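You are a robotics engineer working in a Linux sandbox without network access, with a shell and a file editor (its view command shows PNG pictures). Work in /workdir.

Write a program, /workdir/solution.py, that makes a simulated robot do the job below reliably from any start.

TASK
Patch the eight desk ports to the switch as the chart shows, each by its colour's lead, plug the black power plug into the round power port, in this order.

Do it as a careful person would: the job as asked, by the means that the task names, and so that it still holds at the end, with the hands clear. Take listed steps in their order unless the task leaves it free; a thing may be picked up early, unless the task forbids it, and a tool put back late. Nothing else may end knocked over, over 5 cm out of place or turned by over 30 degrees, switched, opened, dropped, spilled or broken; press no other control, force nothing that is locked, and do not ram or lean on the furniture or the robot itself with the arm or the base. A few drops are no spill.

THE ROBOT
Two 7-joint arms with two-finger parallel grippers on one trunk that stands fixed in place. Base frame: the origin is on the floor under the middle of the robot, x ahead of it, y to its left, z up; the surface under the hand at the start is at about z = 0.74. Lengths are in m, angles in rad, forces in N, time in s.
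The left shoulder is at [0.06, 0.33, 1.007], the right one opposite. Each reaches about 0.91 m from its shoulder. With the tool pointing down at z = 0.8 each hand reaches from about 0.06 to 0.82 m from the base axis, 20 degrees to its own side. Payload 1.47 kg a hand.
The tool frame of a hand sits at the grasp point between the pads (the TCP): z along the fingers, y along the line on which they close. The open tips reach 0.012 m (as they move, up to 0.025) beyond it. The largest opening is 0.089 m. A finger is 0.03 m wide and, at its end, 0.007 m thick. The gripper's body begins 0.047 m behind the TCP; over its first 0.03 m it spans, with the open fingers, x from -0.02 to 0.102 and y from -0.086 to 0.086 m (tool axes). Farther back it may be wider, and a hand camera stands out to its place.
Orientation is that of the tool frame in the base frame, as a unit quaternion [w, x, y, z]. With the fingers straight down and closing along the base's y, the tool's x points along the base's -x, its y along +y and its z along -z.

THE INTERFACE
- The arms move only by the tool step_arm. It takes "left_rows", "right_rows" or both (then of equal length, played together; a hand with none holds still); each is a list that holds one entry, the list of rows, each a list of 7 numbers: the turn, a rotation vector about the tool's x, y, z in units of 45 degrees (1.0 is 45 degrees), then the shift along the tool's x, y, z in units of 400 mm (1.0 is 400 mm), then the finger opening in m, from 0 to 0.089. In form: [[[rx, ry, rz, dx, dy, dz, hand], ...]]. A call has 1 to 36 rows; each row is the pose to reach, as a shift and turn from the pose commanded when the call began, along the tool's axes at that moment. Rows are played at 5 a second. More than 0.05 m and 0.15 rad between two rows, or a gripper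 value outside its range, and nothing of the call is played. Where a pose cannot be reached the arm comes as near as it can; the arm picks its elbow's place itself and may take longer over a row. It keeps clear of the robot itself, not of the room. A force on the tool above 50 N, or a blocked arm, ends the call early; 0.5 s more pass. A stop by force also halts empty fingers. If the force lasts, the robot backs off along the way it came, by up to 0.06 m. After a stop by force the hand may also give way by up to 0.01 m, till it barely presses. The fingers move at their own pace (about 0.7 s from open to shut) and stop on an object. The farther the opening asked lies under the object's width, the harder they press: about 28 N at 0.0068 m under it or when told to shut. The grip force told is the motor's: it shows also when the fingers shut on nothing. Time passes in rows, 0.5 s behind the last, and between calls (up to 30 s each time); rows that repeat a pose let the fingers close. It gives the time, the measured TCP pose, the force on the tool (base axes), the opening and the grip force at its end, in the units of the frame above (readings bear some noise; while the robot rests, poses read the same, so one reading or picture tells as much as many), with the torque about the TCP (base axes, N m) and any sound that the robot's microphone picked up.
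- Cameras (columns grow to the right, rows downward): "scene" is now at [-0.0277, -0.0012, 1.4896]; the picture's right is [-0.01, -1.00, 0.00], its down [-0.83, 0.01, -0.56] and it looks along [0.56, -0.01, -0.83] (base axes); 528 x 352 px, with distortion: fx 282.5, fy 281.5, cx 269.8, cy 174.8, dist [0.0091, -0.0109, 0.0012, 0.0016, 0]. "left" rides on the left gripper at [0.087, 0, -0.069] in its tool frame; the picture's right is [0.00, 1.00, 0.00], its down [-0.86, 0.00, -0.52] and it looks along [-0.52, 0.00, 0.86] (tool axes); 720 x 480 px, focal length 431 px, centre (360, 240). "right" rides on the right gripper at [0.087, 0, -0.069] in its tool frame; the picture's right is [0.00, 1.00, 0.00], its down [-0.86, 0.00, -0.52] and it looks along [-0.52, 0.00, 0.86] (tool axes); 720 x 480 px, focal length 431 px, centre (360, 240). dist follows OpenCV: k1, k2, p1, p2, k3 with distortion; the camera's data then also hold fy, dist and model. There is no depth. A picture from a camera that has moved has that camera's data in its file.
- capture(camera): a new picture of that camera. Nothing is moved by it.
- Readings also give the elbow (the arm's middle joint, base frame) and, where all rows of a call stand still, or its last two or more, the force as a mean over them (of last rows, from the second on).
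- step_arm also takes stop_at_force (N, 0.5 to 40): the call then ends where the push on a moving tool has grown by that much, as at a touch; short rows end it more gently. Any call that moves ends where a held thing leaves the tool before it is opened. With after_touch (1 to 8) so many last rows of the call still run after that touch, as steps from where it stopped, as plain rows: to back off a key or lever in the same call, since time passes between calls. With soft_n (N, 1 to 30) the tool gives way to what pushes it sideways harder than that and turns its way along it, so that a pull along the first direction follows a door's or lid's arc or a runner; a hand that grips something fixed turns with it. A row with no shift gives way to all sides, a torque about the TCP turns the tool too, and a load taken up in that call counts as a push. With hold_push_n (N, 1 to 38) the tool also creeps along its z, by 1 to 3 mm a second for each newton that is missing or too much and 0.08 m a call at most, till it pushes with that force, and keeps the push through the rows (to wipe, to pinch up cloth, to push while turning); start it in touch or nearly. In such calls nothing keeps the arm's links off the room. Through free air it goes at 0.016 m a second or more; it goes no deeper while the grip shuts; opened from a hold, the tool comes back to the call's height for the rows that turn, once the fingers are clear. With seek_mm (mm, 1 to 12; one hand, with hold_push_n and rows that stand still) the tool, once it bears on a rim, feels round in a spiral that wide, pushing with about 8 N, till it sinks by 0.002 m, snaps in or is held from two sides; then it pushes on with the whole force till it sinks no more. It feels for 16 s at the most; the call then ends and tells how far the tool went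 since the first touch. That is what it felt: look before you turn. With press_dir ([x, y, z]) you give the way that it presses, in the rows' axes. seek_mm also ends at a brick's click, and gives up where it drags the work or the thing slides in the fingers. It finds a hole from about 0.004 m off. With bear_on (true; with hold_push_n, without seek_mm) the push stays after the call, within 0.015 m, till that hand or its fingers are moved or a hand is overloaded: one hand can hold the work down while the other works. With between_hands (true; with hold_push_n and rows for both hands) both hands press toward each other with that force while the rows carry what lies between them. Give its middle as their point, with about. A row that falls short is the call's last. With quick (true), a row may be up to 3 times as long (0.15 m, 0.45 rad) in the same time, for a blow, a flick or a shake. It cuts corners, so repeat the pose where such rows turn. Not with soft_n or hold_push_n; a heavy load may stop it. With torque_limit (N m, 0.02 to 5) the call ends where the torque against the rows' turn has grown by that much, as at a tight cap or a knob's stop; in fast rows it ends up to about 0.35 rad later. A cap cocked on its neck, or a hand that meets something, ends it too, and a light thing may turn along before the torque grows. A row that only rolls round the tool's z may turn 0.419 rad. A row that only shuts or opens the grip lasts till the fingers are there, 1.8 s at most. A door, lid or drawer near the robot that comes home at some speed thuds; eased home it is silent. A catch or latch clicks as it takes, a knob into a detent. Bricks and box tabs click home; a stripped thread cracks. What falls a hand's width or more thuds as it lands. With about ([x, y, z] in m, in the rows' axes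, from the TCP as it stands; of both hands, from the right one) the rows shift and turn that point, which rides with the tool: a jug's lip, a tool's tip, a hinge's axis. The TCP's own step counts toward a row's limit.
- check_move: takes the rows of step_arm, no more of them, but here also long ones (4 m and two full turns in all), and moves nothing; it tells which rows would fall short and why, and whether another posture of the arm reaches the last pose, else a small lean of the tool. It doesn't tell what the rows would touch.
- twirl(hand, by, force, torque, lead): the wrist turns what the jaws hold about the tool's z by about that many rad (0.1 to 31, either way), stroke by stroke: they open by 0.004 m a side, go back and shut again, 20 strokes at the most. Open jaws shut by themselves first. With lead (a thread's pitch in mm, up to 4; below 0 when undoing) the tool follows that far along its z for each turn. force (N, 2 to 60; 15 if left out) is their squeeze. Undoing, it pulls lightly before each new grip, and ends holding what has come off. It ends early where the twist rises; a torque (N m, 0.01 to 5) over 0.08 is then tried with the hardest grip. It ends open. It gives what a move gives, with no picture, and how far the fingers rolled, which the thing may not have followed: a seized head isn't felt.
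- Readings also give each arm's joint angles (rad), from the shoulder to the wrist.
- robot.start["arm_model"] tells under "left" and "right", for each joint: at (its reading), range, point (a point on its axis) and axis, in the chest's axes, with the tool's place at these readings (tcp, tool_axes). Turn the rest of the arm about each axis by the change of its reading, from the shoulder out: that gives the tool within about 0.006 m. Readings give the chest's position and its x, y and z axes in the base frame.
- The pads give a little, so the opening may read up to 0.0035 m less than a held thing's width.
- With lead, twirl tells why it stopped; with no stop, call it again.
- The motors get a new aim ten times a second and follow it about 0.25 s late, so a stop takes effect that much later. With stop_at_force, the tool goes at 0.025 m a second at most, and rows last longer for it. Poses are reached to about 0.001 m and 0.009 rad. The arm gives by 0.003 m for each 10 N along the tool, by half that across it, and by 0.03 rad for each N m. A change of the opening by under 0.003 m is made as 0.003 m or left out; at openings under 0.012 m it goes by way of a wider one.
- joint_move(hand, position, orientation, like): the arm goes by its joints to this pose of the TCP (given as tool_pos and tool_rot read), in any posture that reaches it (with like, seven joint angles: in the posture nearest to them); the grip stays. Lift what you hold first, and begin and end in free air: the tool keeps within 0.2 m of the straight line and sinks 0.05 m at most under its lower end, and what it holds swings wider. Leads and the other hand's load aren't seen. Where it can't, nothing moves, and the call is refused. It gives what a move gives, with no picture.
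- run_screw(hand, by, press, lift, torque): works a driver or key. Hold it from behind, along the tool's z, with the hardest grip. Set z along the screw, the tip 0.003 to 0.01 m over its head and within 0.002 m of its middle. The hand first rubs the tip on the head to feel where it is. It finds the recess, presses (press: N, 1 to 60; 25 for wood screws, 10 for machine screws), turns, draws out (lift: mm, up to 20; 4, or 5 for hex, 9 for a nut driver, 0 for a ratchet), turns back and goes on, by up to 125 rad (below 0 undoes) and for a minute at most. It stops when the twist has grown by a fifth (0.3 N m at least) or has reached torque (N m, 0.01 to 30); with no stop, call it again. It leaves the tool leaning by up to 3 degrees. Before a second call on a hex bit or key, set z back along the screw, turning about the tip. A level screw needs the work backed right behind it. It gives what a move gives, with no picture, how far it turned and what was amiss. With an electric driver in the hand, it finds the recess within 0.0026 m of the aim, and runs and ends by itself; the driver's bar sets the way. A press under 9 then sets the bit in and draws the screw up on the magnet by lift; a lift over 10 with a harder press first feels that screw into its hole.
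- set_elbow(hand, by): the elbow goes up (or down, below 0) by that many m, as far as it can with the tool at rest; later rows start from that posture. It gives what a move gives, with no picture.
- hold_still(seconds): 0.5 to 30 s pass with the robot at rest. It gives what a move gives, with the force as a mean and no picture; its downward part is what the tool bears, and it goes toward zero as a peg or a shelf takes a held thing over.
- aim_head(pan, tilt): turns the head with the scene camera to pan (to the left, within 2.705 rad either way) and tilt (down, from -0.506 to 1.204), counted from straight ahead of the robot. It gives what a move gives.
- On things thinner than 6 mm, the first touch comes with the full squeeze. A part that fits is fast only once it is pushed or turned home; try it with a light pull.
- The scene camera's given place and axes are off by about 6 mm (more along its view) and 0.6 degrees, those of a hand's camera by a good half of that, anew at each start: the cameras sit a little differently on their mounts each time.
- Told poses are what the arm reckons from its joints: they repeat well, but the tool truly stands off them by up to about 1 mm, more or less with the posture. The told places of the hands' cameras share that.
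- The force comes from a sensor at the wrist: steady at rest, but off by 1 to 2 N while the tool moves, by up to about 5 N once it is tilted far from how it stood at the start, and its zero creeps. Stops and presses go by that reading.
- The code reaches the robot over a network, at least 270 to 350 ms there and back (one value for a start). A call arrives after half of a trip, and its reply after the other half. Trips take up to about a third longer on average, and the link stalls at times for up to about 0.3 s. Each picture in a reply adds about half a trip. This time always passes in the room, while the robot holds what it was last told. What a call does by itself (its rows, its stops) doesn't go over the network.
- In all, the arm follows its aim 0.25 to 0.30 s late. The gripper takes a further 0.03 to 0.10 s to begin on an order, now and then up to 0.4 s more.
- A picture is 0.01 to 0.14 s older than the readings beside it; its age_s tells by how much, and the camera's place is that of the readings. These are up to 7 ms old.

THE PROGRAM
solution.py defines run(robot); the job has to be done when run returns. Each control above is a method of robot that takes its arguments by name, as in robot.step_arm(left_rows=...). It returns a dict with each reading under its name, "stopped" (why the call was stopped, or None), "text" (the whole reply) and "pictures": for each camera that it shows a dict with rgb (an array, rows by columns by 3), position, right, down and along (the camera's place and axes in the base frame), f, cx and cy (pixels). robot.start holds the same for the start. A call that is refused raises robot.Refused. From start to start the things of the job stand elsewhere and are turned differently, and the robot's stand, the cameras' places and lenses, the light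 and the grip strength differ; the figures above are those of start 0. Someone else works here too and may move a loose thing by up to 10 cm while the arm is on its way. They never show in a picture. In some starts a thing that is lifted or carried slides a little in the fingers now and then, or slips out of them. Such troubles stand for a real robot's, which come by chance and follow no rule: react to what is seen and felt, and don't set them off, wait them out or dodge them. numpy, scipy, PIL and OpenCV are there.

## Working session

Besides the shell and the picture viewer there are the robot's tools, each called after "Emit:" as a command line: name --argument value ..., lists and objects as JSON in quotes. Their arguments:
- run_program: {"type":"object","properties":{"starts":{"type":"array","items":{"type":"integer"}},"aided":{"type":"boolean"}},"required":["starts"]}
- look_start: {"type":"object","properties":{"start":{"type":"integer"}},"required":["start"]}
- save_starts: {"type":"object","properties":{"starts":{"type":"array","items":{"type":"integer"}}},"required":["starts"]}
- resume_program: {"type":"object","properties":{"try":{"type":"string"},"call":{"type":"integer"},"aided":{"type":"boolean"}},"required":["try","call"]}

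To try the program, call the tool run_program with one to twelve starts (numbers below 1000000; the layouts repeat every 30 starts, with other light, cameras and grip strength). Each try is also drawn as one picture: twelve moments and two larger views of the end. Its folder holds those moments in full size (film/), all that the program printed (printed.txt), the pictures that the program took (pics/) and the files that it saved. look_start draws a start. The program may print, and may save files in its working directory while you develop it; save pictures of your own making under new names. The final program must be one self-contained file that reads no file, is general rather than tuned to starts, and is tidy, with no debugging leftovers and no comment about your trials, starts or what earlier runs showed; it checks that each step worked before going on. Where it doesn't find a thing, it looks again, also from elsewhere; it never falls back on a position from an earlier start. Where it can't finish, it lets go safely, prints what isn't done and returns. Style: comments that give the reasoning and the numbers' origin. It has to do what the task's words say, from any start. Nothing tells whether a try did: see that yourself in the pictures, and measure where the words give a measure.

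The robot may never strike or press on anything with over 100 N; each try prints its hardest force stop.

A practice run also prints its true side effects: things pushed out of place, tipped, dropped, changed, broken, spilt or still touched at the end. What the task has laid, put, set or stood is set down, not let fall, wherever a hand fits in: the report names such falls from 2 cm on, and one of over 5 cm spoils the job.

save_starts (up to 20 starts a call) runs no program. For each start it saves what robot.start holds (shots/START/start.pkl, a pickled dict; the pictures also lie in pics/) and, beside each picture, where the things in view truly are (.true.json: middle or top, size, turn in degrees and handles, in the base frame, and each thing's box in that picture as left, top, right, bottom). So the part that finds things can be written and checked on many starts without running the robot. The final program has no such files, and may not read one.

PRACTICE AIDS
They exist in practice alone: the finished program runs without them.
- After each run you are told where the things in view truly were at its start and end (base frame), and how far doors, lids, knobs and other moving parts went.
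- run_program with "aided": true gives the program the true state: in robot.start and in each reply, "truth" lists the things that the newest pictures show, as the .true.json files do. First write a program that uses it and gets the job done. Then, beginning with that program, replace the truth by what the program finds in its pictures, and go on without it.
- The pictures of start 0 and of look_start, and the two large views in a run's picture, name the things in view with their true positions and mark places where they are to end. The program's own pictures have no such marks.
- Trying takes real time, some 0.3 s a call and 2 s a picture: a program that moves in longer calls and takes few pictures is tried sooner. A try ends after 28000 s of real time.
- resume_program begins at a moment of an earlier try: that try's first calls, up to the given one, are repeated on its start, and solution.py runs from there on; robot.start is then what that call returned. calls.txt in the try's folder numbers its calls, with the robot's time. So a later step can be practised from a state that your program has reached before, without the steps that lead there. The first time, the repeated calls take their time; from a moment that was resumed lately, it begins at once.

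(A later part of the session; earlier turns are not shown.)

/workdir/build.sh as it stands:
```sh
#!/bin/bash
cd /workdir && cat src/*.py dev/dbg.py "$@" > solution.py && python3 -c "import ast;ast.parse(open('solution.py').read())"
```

```bash
cd /workdir && cat src/a_head.py src/b_view.py src/c_rack.py src/d_calib.py src/e_colour.py
```

```text
import collections
import functools
import itertools
from dataclasses import dataclass, replace

import cv2
import numpy as np
from scipy import ndimage
from scipy.optimize import least_squares, linear_sum_assignment
from scipy.spatial.transform import Rotation

TABLE = 0.74
UP = np.array([0.0, 0.0, 1.0])

PITCH = 0.030
PORT_Y = (3.5 - np.arange(8)) * PITCH
SWITCH_Z, PANEL_X, PANEL_Z, POWER_Y = 0.032, 0.105, 0.085, -0.145
RACK_LEFT, RACK_RIGHT = 0.140, -0.170
SWITCH_TOP, PANEL_TOP, PANEL_DEPTH = 0.055, 0.120, 0.045


def rot(axis, angle):
    return Rotation.from_euler(axis, angle).as_matrix()


def unit(angle):
    return np.stack([np.cos(angle), np.sin(angle), np.zeros_like(angle)], -1)


def wrap(angle):
    return (angle + np.pi) % (2 * np.pi) - np.pi


def grid(xs, ys, zs):
    return np.array(list(itertools.product(np.atleast_1d(xs), np.atleast_1d(ys), np.atleast_1d(zs))))


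class Frame:
    def __init__(self, origin, axes):
        self.origin, self.axes = np.array(origin, float), np.array(axes, float)

    @classmethod
    def level(cls, x, y, z, yaw):
        return cls([x, y, z], rot("z", yaw))

    @property
    def yaw(self):
        return np.arctan2(self.axes[1, 0], self.axes[0, 0])

    def out(self, points):
        return np.asarray(points) @ self.axes.T + self.origin

    def into(self, points):
        return (np.asarray(points) - self.origin) @ self.axes

    def __mul__(self, other):
        return Frame(self.out(other.origin), self.axes @ other.axes)

    def inverse(self):
        return Frame(-self.origin @ self.axes, self.axes.T)


def nudge(six):
    return Frame(six[:3], Rotation.from_rotvec(six[3:]).as_matrix())


class View:
    def __init__(self, picture, error=np.zeros(6), opening=None):
        self.rgb = picture["rgb"].astype(np.float32)
        axes = np.array([picture["right"], picture["down"], picture["along"]]).T
        self.told = Frame(picture["position"], Rotation.from_matrix(axes).as_matrix())
        self.pose = self.told * nudge(error)
        self.focal = np.array([picture["f"], picture.get("fy", picture["f"])])
        self.centre = np.array([picture["cx"], picture["cy"]]) - 0.5
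        self.dist = picture.get("dist")
        self.log = np.log(self.rgb.mean(axis=2) + 8)
        self.free = np.ones(self.log.shape, np.float32)
        if opening is not None:
            self.mask_fingers(opening)

    def mask_fingers(self, opening):
        for side in (-1, 1):
            inner = opening / 2 - 0.003
            corners = grid([-0.018, 0.018], side * np.array([inner, inner + 0.013]), [-0.04, tip_reach(opening) + 0.003])
            knuckle = grid([-0.018, 0.018], side * (inner + 0.035), -0.035)
            points = MOUNT.into(np.vstack([corners, knuckle]))
            hull = cv2.convexHull((points[:, :2] / points[:, 2:] * self.focal + self.centre).astype(np.int32))
            cv2.fillConvexPoly(self.free, hull, 0)
        self.free = cv2.erode(self.free, np.ones((15, 15), np.uint8))

    def project(self, points, pose=None):
        p = (pose or self.pose).into(points)
        xy = p[..., :2] / np.maximum(p[..., 2:], 1e-3)
        if self.dist is not None:
            r2 = np.minimum((xy ** 2).sum(-1, keepdims=True), 2.0)
            xy = xy * (1 + self.dist[0] * r2 + self.dist[1] * r2 ** 2)
        return xy * self.focal + self.centre

    def on_level(self, pixels, z):
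        xy = (np.asarray(pixels, float) - self.centre) / self.focal
        rays = np.concatenate([xy, np.ones_like(xy[..., :1])], -1) @ self.pose.axes.T
        return self.pose.origin + rays * ((z - self.pose.origin[2]) / rays[..., 2:])


def sample(image, pixels):
    flat = np.clip(pixels.reshape(-1, 2), -10, 1e4).astype(np.float32)
    count = len(flat)
    flat = np.vstack([flat, np.zeros((-count % 1024, 2), np.float32)]).reshape(-1, 1024, 2)
    values = cv2.remap(image, flat, None, cv2.INTER_LINEAR, borderMode=cv2.BORDER_CONSTANT)
    return values.reshape(-1, *image.shape[2:])[:count].reshape(*pixels.shape[:-1], *image.shape[2:])


def tip_reach(opening):
    return 0.025 - 0.013 * (opening / 0.089) ** 2


MOUNT = Frame([0.0866, 0.0, -0.0686], np.array([[0, 1, 0], [-0.85592, 0, -0.51711], [-0.51711, 0, 0.85592]]).T)


def match_model(view, points, light, shifts, yaws, blur):
    image = cv2.GaussianBlur(view.log, (0, 0), blur)
    best = (-1.0, None)
    for yaw in yaws:
        pixels = view.project(shifts[:, None] + points @ rot("z", yaw).T)
        seen, value = sample(view.free, pixels) > 0.99, sample(image, pixels)
        count = np.maximum(seen.sum(1, keepdims=True), 1)
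        a = (value - (value * seen).sum(1, keepdims=True) / count) * seen
        b = (light - (light * seen).sum(1, keepdims=True) / count) * seen
        score = (a * b).sum(1) / np.sqrt(((a * a).sum(1) + 0.01 * count[:, 0]) * (b * b).sum(1) + 1e-9)
        score *= np.minimum(1, seen.mean(1) / 0.8)
        k = score.argmax()
        if score[k] > best[0]:
            best = (score[k], Frame.level(*shifts[k], yaw))
    return best


def rough_rack(view):
    ys = np.linspace(RACK_RIGHT + 0.012, RACK_LEFT - 0.012, 12)
    dark = np.vstack([grid([0.012, 0.05, 0.088], ys, SWITCH_TOP), grid(0, ys, 0.012)])
    ends = [RACK_RIGHT - 0.03, RACK_LEFT + 0.03]
    light = np.vstack([grid([-0.015, -0.035], ys, 0), grid(PANEL_X + 0.015, ys, PANEL_TOP), grid(PANEL_X, ys, 0.066),
                       grid(np.linspace(0.0, 0.1, 5), ends, SWITCH_TOP)])
    level = np.r_[np.zeros(len(dark)), np.ones(len(light))]
    shifts = grid(np.arange(0.35, 0.80, 0.008), np.arange(-0.45, 0.45, 0.008), TABLE)
    return match_model(view, np.vstack([dark, light]), level, shifts, np.arange(-0.3, 0.31, 0.06), 1.2)


def fine_rack(view, near):
    dark, light = [], []
    for y in PORT_Y:
        dark += [grid(0, y + np.array([-0.003, 0.003]), SWITCH_Z), grid(0, y + np.array([-0.015, 0.015]), SWITCH_Z),
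                 grid(0, y, SWITCH_Z - 0.014), grid(PANEL_X, y + np.array([-0.003, 0.003]), PANEL_Z)]
        light += [grid(0, y + np.array([-0.009, 0.009]), SWITCH_Z), grid(0, y, SWITCH_Z + np.array([-0.007, 0.007])),
                  grid(PANEL_X, y, PANEL_Z - 0.02)]
    dark.append(grid(0, np.r_[PORT_Y[0] + np.array([0.021, 0.03, 0.039]), PORT_Y[7] - np.array([0.021, 0.03, 0.05])], SWITCH_Z))
    dark, light = np.vstack(dark), np.vstack(light)
    level = np.r_[np.zeros(len(dark)), np.ones(len(light))]
    for span, rise, step, turn in ((0.036, 0.012, 0.003, 0.025), (0.004, 0.004, 0.001, 0.006)):
        around = np.arange(-span, span + 1e-6, step)
        shifts = near.origin + grid(around, around, np.arange(-rise, rise + 1e-6, step))
        score, near = match_model(view, np.vstack([dark, light]), level, shifts, near.yaw + turn * np.arange(-3, 4), 1.2)
    return score, near


def on_chart(ys, zs):
    points = grid(0.0, ys, zs)
    points[:, 0] = (points[:, 2] - 0.094) * 0.58
    return points


CHART_PITCH = 0.0424
CHART_Y = (3.5 - np.arange(8)) * CHART_PITCH - 0.02
CHART_SQUARES = on_chart(CHART_Y, 0.153)


def find_chart(view, rack):
    gaps = np.r_[CHART_Y[0] + np.array([0.06, 0.04]), CHART_Y[0] + (0.5 - np.arange(9)) * CHART_PITCH]
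    dark = on_chart(gaps, [0.112, 0.147, 0.160])
    light = np.vstack([on_chart(gaps, [0.099, 0.177]), on_chart([-0.207, 0.205], [0.12, 0.14, 0.16]), CHART_SQUARES])
    level = np.r_[np.zeros(len(dark)), np.ones(len(light) - 8), np.full(8, 0.6)]
    near = rack * Frame.level(0.24, 0.23, 0, 0)
    for span, step, turn in ((0.12, 0.004, 0.02), (0.006, 0.001, 0.005)):
        around = np.arange(-span, span + 1e-6, step)
        score, near = match_model(view, np.vstack([dark, light]), level, near.origin + grid(around, around, 0),
                                  near.yaw + turn * np.arange(-3, 4), 1.0)
    return score, near


SWITCH_PORTS, PANEL_PORTS = grid(0, PORT_Y, SWITCH_Z), grid(PANEL_X, PORT_Y, PANEL_Z)
POWER_PORT = np.array([0.0, POWER_Y, SWITCH_Z])
HOLE = np.array([0.0065, 0.0045])


def sight_port(view, rack, port, search):
    step = 0.00025
    ray = rack.into(view.pose.origin) - port
    if -ray[0] < 0.3 * np.linalg.norm(ray):
        return None
    margin = round(search / step)
    ys, zs = (np.arange(-n, n + 1) * step for n in np.round((HOLE + 0.002) / step) + margin)
    pixels = view.project(rack.out(port + np.stack(np.broadcast_arrays(0, ys, zs[:, None]), -1)))
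    model = (np.abs(ys[margin:-margin]) > HOLE[0]) | (np.abs(zs[margin:-margin, None]) > HOLE[1])
    model = cv2.GaussianBlur(model.astype(np.float32), (0, 0), 1.5)
    score = cv2.matchTemplate(sample(np.sqrt(view.rgb.max(2)), pixels), model, cv2.TM_CCOEFF_NORMED)
    row, col = np.unravel_index(score.argmax(), score.shape)
    if score[row, col] < 0.8 or not (0 < row < 2 * margin and 0 < col < 2 * margin):
        return None
    if sample(view.free, pixels[row:row + model.shape[0], col:col + model.shape[1]]).min() < 0.99:
        return None
    peak = [(a - c) / (a - 2 * b + c) / 2 for a, b, c in (score[row, col - 1:col + 2], score[row - 1:row + 2, col])]
    return port + np.array([0, col - margin + peak[0], row - margin + peak[1]]) * step


def calibrate(views, rack):
    error = np.zeros(6)
    for count, search in [(k + 1, 0.012) for k in range(len(views))] + [(len(views), 0.003)]:
        sightings = []
        for view in views[:count]:
            view.pose = view.told * nudge(error)
            for port in np.vstack([SWITCH_PORTS, PANEL_PORTS]):
                seen = sight_port(view, rack, port, search)
                if seen is not None:
                    sightings.append((view, port, view.project(rack.out(seen))))
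        if len(sightings) < 5 * count:
            return None

        def misses(x):
            place, mount = Frame.level(*x[:4]), nudge(x[4:])
            pixels = [view.project(place.out(port), view.told * mount) - pixel for view, port, pixel in sightings]
            return np.r_[np.ravel(pixels), (x[2] - TABLE) / 0.0005, x[4:7] / 0.005, x[7:] / 0.01]

        fit = least_squares(misses, np.r_[rack.origin, rack.yaw, error], loss="soft_l1", f_scale=0.5, x_scale=0.001)
        rack, error = Frame.level(*fit.x[:4]), fit.x[4:]
    for view in views:
        view.pose = view.told * nudge(error)
    score, again = fine_rack(views[0], rack)
    return (rack, error) if score > 0.7 and np.linalg.norm(again.origin - rack.origin) < 0.01 else None


TINTS = {"red": (2, 0.73), "orange": (25, 0.81), "yellow": (46, 0.82), "green": (131, 0.60),
         "blue": (224, 0.71), "purple": (275, 0.51), "pink": (330, 0.42)}
COLOURS = [*TINTS, "white"]
LABEL = {name: k + 1 for k, name in enumerate([*COLOURS, "black"])}


def tint_labels(balanced):
    hue, saturation, value = cv2.split(cv2.cvtColor(balanced.astype(np.float32), cv2.COLOR_RGB2HSV))
    hues, full = np.array(list(TINTS.values())).T
    apart = np.abs((np.arange(361)[:, None] - hues + 180) % 360 - 180)
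    nearest = apart.argmin(1)[hue.astype(int)]
    tinted = (saturation > 0.55 * full[nearest]) & (saturation * value > 0.2) & (apart.min(1)[hue.astype(int)] < 22)
    return np.where(tinted, nearest + 1, 0).astype(np.uint8)


def name_swatches(colours, grey):
    hue, saturation, _ = cv2.cvtColor((colours / grey).astype(np.float32)[None], cv2.COLOR_RGB2HSV)[0].T
    seen = saturation * np.exp(1j * np.radians(hue))
    known = np.array([s * np.exp(1j * np.radians(h)) for h, s in TINTS.values()] + [0])
    cost = np.abs(seen[:, None] - known)
    rows, cols = linear_sum_assignment(cost)
    return [COLOURS[k] for k in cols], cost[rows, cols].max()


def read_swatches(sights, centres, spread):
    colours = []
    for centre in centres:
        found = []
        for view, frame in sights:
            pixels = view.project(frame.out(centre + spread))
            found += list(sample(view.rgb, pixels)[sample(view.free, pixels) > 0.99] / np.median(view.rgb, axis=(0, 1)))
        if not found:
            return None, 1.0
        colours.append(np.median(found, axis=0))
    return name_swatches(np.array(colours), 1.0)
```

```bash
cd /workdir && cat src/f_plan.py
```

```text
FRONT_EDGE, LEFT_EDGE = -0.20, 0.455
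TRAIL_STEP = 0.004
SOLIDS = np.array([[[0.0, RACK_RIGHT, 0], [PANEL_X, RACK_LEFT, SWITCH_TOP]],
                   [[PANEL_X, RACK_RIGHT, 0], [PANEL_X + PANEL_DEPTH, RACK_LEFT, PANEL_TOP]],
                   [[PANEL_X + PANEL_DEPTH, -0.04, 0], [0.45, 0.015, 0.04]],
                   [[0.30, -0.41, 0], [0.45, -0.31, 0.04]]])
CHART_STEPS = np.array([[[max(0.0, on_chart(0, z)[0, 0]) - 0.005, -0.215, 0], [0.2, 0.215, z + 0.09]] for z in (0.02, 0.11, 0.19, 0.27)])


def rack_distance(point):
    return np.linalg.norm((point - np.clip(point, SOLIDS[0, 0], SOLIDS[1, 1]))[:2])


@dataclass(frozen=True)
class Shape:
    width: float
    height: float
    nose_width: float
    rear: float = -0.013
    front: float = 0.010
    tip: float = 0.023
    boot: float = -0.023

    def fits(self, width):
        widest = self.width if self.width > self.height else np.hypot(self.width, self.height)
        return self.width - 0.0014 < width < widest + 0.001


PATCH_PLUG = Shape(0.014, 0.012, 0.012)
POWER_PLUG = Shape(0.012, 0.012, 0.0055, tip=0.0195, boot=-0.021)


def shape_of(colour):
    return POWER_PLUG if colour == "black" else PATCH_PLUG


@dataclass
class Sighting:
    place: Frame
    score: float


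class Plan:
    CELL = 0.001
    CORNER = np.array([-0.24, -0.66])
    SIZE = (540, 1280)

    def __init__(self, view, rack, solids, floor=0.0):
        self.floor, self.level = floor, floor + 0.006
        self.eye = rack.into(view.pose.origin)
        cells = np.array([[0, 0], [0, 100], [100, 0], [100, 100]], float)
        rays = view.pose.into(rack.out(self.points(cells, self.level)))
        lens = np.array([[view.focal[0], 0, view.centre[0]], [0, view.focal[1], view.centre[1]], [0, 0, 1]])
        homography = lens @ np.array([(rays[2] - rays[0]) / 100, (rays[1] - rays[0]) / 100, rays[0]]).T

        def flatten(image):
            return cv2.warpPerspective(image, homography, self.SIZE[::-1], flags=cv2.INTER_LINEAR | cv2.WARP_INVERSE_MAP)

        rows, cols = np.indices(self.SIZE)
        depth = homography[2, 0] * cols + homography[2, 1] * rows + homography[2, 2]
        seen = ((flatten(view.free) > 0.99) & (depth > 0) & (depth < 0.55)).astype(np.uint8)
        seen[:round((FRONT_EDGE - self.CORNER[0]) / self.CELL)] = 0
        self.table = seen.copy()
        if floor:
            top = np.zeros_like(seen)
            self.fill(top, self.outline(SOLIDS[0, 0] + floor * UP, SOLIDS[0, 1]), 1)
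            seen &= top
        for low, high in solids:
            for image in [self.table, seen] if high[2] > floor else [self.table]:
                self.fill(image, self.outline(low - 0.003, high + 0.003), 0)
        self.seen = seen > 0
        rgb = flatten(cv2.GaussianBlur(view.rgb, (0, 0), 0.7))
        plain = rgb[::4, ::4][self.table[::4, ::4] > 0] if self.table[::4, ::4].any() else view.rgb.reshape(-1, 3)
        self.grey = np.median(plain, axis=0)
        self.rgb = rgb / self.grey
        self.labels = tint_labels(self.rgb)
        value = self.rgb.mean(2)
        bare = (self.seen & (cv2.dilate(self.labels, np.ones((9, 9), np.uint8)) == 0)).astype(np.float32)
        ground = np.where(bare, value, cv2.blur(value * bare, (61, 61)) / np.maximum(cv2.blur(bare, (61, 61)), 1e-3))
        contrast = value / np.maximum(cv2.medianBlur(np.clip(ground * 100, 0, 255).astype(np.uint8), 51) / 100, 0.05)
        neutral = (self.labels == 0) & (np.ptp(self.rgb, axis=2) < 0.2)
        self.contrast = contrast  # DEBUG
        self.labels[neutral & (contrast > 1.27)] = LABEL["white"]
        self.labels[neutral & (contrast < 0.6) & (cols * self.CELL + self.CORNER[1] < LEFT_EDGE)] = LABEL["black"]
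        self.labels[~self.seen] = 0
        self.sightings = {}

    def points(self, cells, z):
        xy = np.asarray(cells)[..., ::-1] * self.CELL + self.CORNER
        return np.concatenate([xy, np.full_like(xy[..., :1], z)], -1)

    def cells(self, points):
        drop = np.maximum(self.eye[2] - points[..., 2:], 0.02)
        xy = self.eye[:2] + (points[..., :2] - self.eye[:2]) * (self.eye[2] - self.level) / drop
        return ((xy - self.CORNER) / self.CELL)[..., ::-1]

    def outline(self, low, high, place=None):
        corners = grid(*np.array([low, high]).T)
        return self.cells(corners if place is None else place.out(corners))

    @staticmethod
    def fill(image, cells, value):
        cv2.fillConvexPoly(image, cv2.convexHull(np.round(cells * 16).astype(np.int32)), value, shift=4)

    def plug_parts(self, shape, place, corner, size):
        def draw(x0, x1, width, z0, z1):
            mask = np.zeros((size, size), np.uint8)
            thin = np.array([self.CELL, self.CELL, 0]) / 2
            self.fill(mask, self.outline([x0, -width / 2, z0] + thin, [x1, width / 2, z1] - thin, place) - corner, 1)
            return mask

        axis = shape.height / 2
        body = draw(shape.rear, shape.front, shape.width, 0, shape.height)
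        boot = draw(shape.boot, shape.rear, shape.width * 0.4, axis - 0.001, axis + 0.001) & ~body
        cable = draw(shape.boot - 0.01, shape.boot, shape.width * 0.2, axis - 0.001, axis) & ~body
        nose = draw(shape.front, shape.tip, shape.nose_width, axis - shape.nose_width / 3, axis + shape.nose_width / 3) & ~body
        return body, boot, cable, nose

    def template(self, colour, place, corner, size):
        body, boot, cable, nose = self.plug_parts(shape_of(colour), place, corner, size)
        wide = np.ones((7, 7), np.uint8)
        beside = cv2.dilate(body | boot, wide) & ~(body | boot | nose | cv2.dilate(cable, wide))
        ahead = nose if colour in TINTS else cv2.dilate(nose, wide) & ~(nose | body | beside)
        parts = ((body, 0.65), (boot, 0.2), (cable, 0.15), (beside, -0.7), (ahead, -0.4))
        return sum(mask * np.float32(weight / max(mask.sum(), 1)) for mask, weight in parts)

    def things(self, colour):
        things = (self.labels > 0) & ((self.labels != LABEL["black"]) | (colour == "black"))
        return cv2.morphologyEx(things.astype(np.uint8), cv2.MORPH_OPEN, np.ones((2, 2), np.uint8))

    def share(self, image, place, xs, ys, z):
        points = grid(np.arange(*xs, self.CELL), np.arange(*ys, self.CELL), z)
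        return sample(np.asarray(image, np.float32), self.cells(place.out(points))).mean()

    def finger_room(self, colour, place):
        shape, things = shape_of(colour), self.things(colour)
        others = things & (self.labels != LABEL[colour]) & (self.labels != LABEL["white"] if colour == "black" else 1)
        if self.share(others, place, (shape.boot, shape.front - 0.002), (-0.003, 0.003), 0.009) > 0.06:
            return None
        itself = np.zeros(self.SIZE, np.uint8)
        self.fill(itself, self.outline([shape.rear - 0.002, -shape.width / 2 - 0.002, 0], [shape.tip, shape.width / 2 + 0.002, 0.013], place), 1)
        things &= ~itself
        thick = cv2.morphologyEx(things, cv2.MORPH_OPEN, np.ones((9, 9), np.uint8))
        for neighbour in [plug for name in LABEL for plug in self.plugs(name)]:
            if np.linalg.norm(neighbour.place.origin - place.origin) > 0.008:
                self.fill(thick, self.outline([shape.front, -0.005, 0.002], [shape.tip, 0.005, 0.01], neighbour.place), 1)
        sides = np.array([(-0.022, -0.009), (0.009, 0.022)])
        crowd, aside = min((max(self.share(thick, place, (-0.024, 0.003), ys + aside, 0.008) for ys in sides) + 8 * abs(aside), aside)
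                           for aside in (0.0, -0.0025, 0.0025))
        if crowd > 0.1:
            return None
        over_cable = max(self.share(things & ~thick, place, (-0.024, 0.010), ys + aside, 0.002) for ys in sides) > 0.02
        return aside, 0.0052 if over_cable else 0.0025

    def trail(self, colour, place):
        own = cv2.GaussianBlur((self.labels == LABEL[colour]).astype(np.float32), (0, 0), 1.0)
        point, heading, turns = place.origin * [1, 1, 0] + (self.floor + 0.002) * UP, place.yaw, np.linspace(-0.6, 0.6, 25)
        points, found = [], 0
        while len(points) < min(found + 8, 110):
            points.append(point)
            cover = sample(own, self.cells(point + unit(heading + turns)[:, None] * np.arange(0.002, 0.013, 0.002)[:, None])).mean(1)
            k = (cover - 0.25 * turns ** 2).argmax()
            if cover[k] > 0.25:
                heading, found = heading + turns[k], len(points)
            point = point + TRAIL_STEP * unit(heading)
        return np.array(points[:found]).reshape(-1, 3)

    def trails(self, colour):
        own = cv2.blur((self.labels == LABEL[colour]).astype(np.float32), (3, 3))
        seeds, trails = self.points(np.argwhere(own > 0.7)[:, ::-1], self.floor), []
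        for _ in range(12):
            if len(seeds):
                seed = seeds[len(seeds) // 2]
                place, _ = self.on_cable(colour, seed, np.arange(0, np.pi, 0.2), 0.008)
                ahead, behind = (self.trail(colour, place * Frame.level(0, 0, 0, turn)) for turn in (0, np.pi))
                trails.append(np.vstack([behind[:0:-1], ahead]))
                seeds = seeds[np.linalg.norm(seeds[:, None] - np.vstack([seed, trails[-1]]), axis=2).min(1) > 0.008]
        return [trail for trail in trails if len(trail) > 12]

    def lying_on(self, colour):
        trails = self.trails(colour)
        if not trails:
            return {}
        cells = self.cells(np.vstack([np.linspace(trail[:-1], trail[1:], 4, endpoint=False).reshape(-1, 3) for trail in trails]))
        masks = {name: cv2.morphologyEx((self.labels == LABEL[name]).astype(np.float32), cv2.MORPH_OPEN, np.ones((2, 2))) for name in COLOURS}
        return {name: sample(mask, cells).sum() for name, mask in masks.items() if name != colour}

    def twin_side(self, colour, plug):
        twins = [other.place for other in self.plugs(colour) if other is not plug]
        if twins:
            ahead = plug.place.axes[:, 0] + twins[0].axes[:, 0]
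            return np.sign(np.cross(ahead, twins[0].origin - plug.place.origin)[2])
        own = self.labels == LABEL[colour]
        left, right = (self.share(own, plug.place, (-0.08, 0.03), ys, 0.002) for ys in [(0.009, 0.06), (-0.06, -0.009)])
        return np.sign(left - right) if abs(left - right) > 0.01 else 0

    def shows(self, colour, place):
        shape = shape_of(colour)
        return self.share(self.seen, place, (shape.rear - 0.002, shape.front + 0.003), (-0.005, 0.005), 0.006) > 0.93

    def on_cable(self, colour, point, headings, span):
        own = cv2.GaussianBlur((self.labels == LABEL[colour]).astype(np.float32), (0, 0), 1.0)
        headings, asides, _ = grid(headings, np.arange(-span, span + 1e-6, 0.001), 0).T
        places = [Frame.level(*point[:2], self.floor, heading) * Frame.level(0, aside, 0, 0) for heading, aside in zip(headings, asides)]
        line = grid(np.arange(-0.012, 0.0121, 0.002), 0, 0.002)
        cover = sample(own, self.cells(np.array([place.out(line) for place in places]))).mean(1)
        best = (cover - 15 * np.maximum(0, np.abs(asides) - 0.008)).argmax()
        return places[best], cover[best]

    def pinches(self, colour, trail):
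        own, blocked = (self.labels == LABEL[colour]).astype(np.float32), (self.things(colour) | ~self.seen).astype(np.float32)
        for k in range(3, len(trail) - 3):
            place = Frame.level(*trail[k, :2], self.floor, np.arctan2(*(trail[k - 3] - trail[k + 3])[1::-1]))
            crowd = max(self.share(blocked, place, (-0.017, 0.017), ys, 0.002) for ys in [(-0.018, -0.005), (0.005, 0.018)])
            if crowd < 0.15 and self.share(own, place, (-0.012, 0.012), (-0.001, 0.001), 0.002) > 0.65:
                yield place, k * TRAIL_STEP, crowd

    def plugs(self, colour):
        if colour not in self.sightings:
            self.sightings[colour] = self.match_plugs(colour)
        return self.sightings[colour]

    def match_plugs(self, colour):
        own = self.labels == LABEL[colour]
        thick = cv2.morphologyEx(own.astype(np.uint8), cv2.MORPH_OPEN, cv2.getStructuringElement(cv2.MORPH_ELLIPSE, (8, 8)))
        half, play = 42, 14
        padded = cv2.GaussianBlur(np.pad(own.astype(np.float32), half + play), (0, 0), 0.7)
        found = []
        for _ in range(8):
            weight = cv2.blur(thick.astype(np.float32), (15, 15))
            row, col = np.unravel_index(weight.argmax(), weight.shape)
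            if weight[row, col] < 0.25:
                break
            window = padded[row:row + 2 * (half + play) + 1, col:col + 2 * (half + play) + 1]
            middle = self.points([col, row], self.floor)

            def best(headings):
                fits = []
                for heading in headings:
                    model = self.template(colour, Frame.level(*middle, heading), [col - half, row - half], 2 * half + 1)
                    _, score, _, at = cv2.minMaxLoc(cv2.matchTemplate(window, model, cv2.TM_CCORR))
                    fits.append((score, heading, np.array(at) - play))
                return max(fits, key=lambda fit: fit[0])

            score, heading, shift = best(best(np.arange(0, 2 * np.pi, 0.17))[1] + np.arange(-0.12, 0.13, 0.02))
            place = Frame.level(*self.points(np.array([col, row]) + shift, self.floor), heading)
            cv2.circle(thick, (int(col), int(row)), 7, 0, -1)
            if score > 0.66:
                self.fill(thick, self.outline([-0.02, -0.008, 0], [0.024, 0.008, 0.012], place), 0)
                found.append(Sighting(place, score))
        found.sort(key=lambda plug: -plug.score)
        return [plug for k, plug in enumerate(found)
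                if all(np.linalg.norm(plug.place.origin - other.place.origin) > 0.012 for other in found[:k])][:2]
```

```bash
cd /workdir && cp -r src dev/src_v3 && ./build.sh && python3 -c "import solution"
```

```text
(no output)
```

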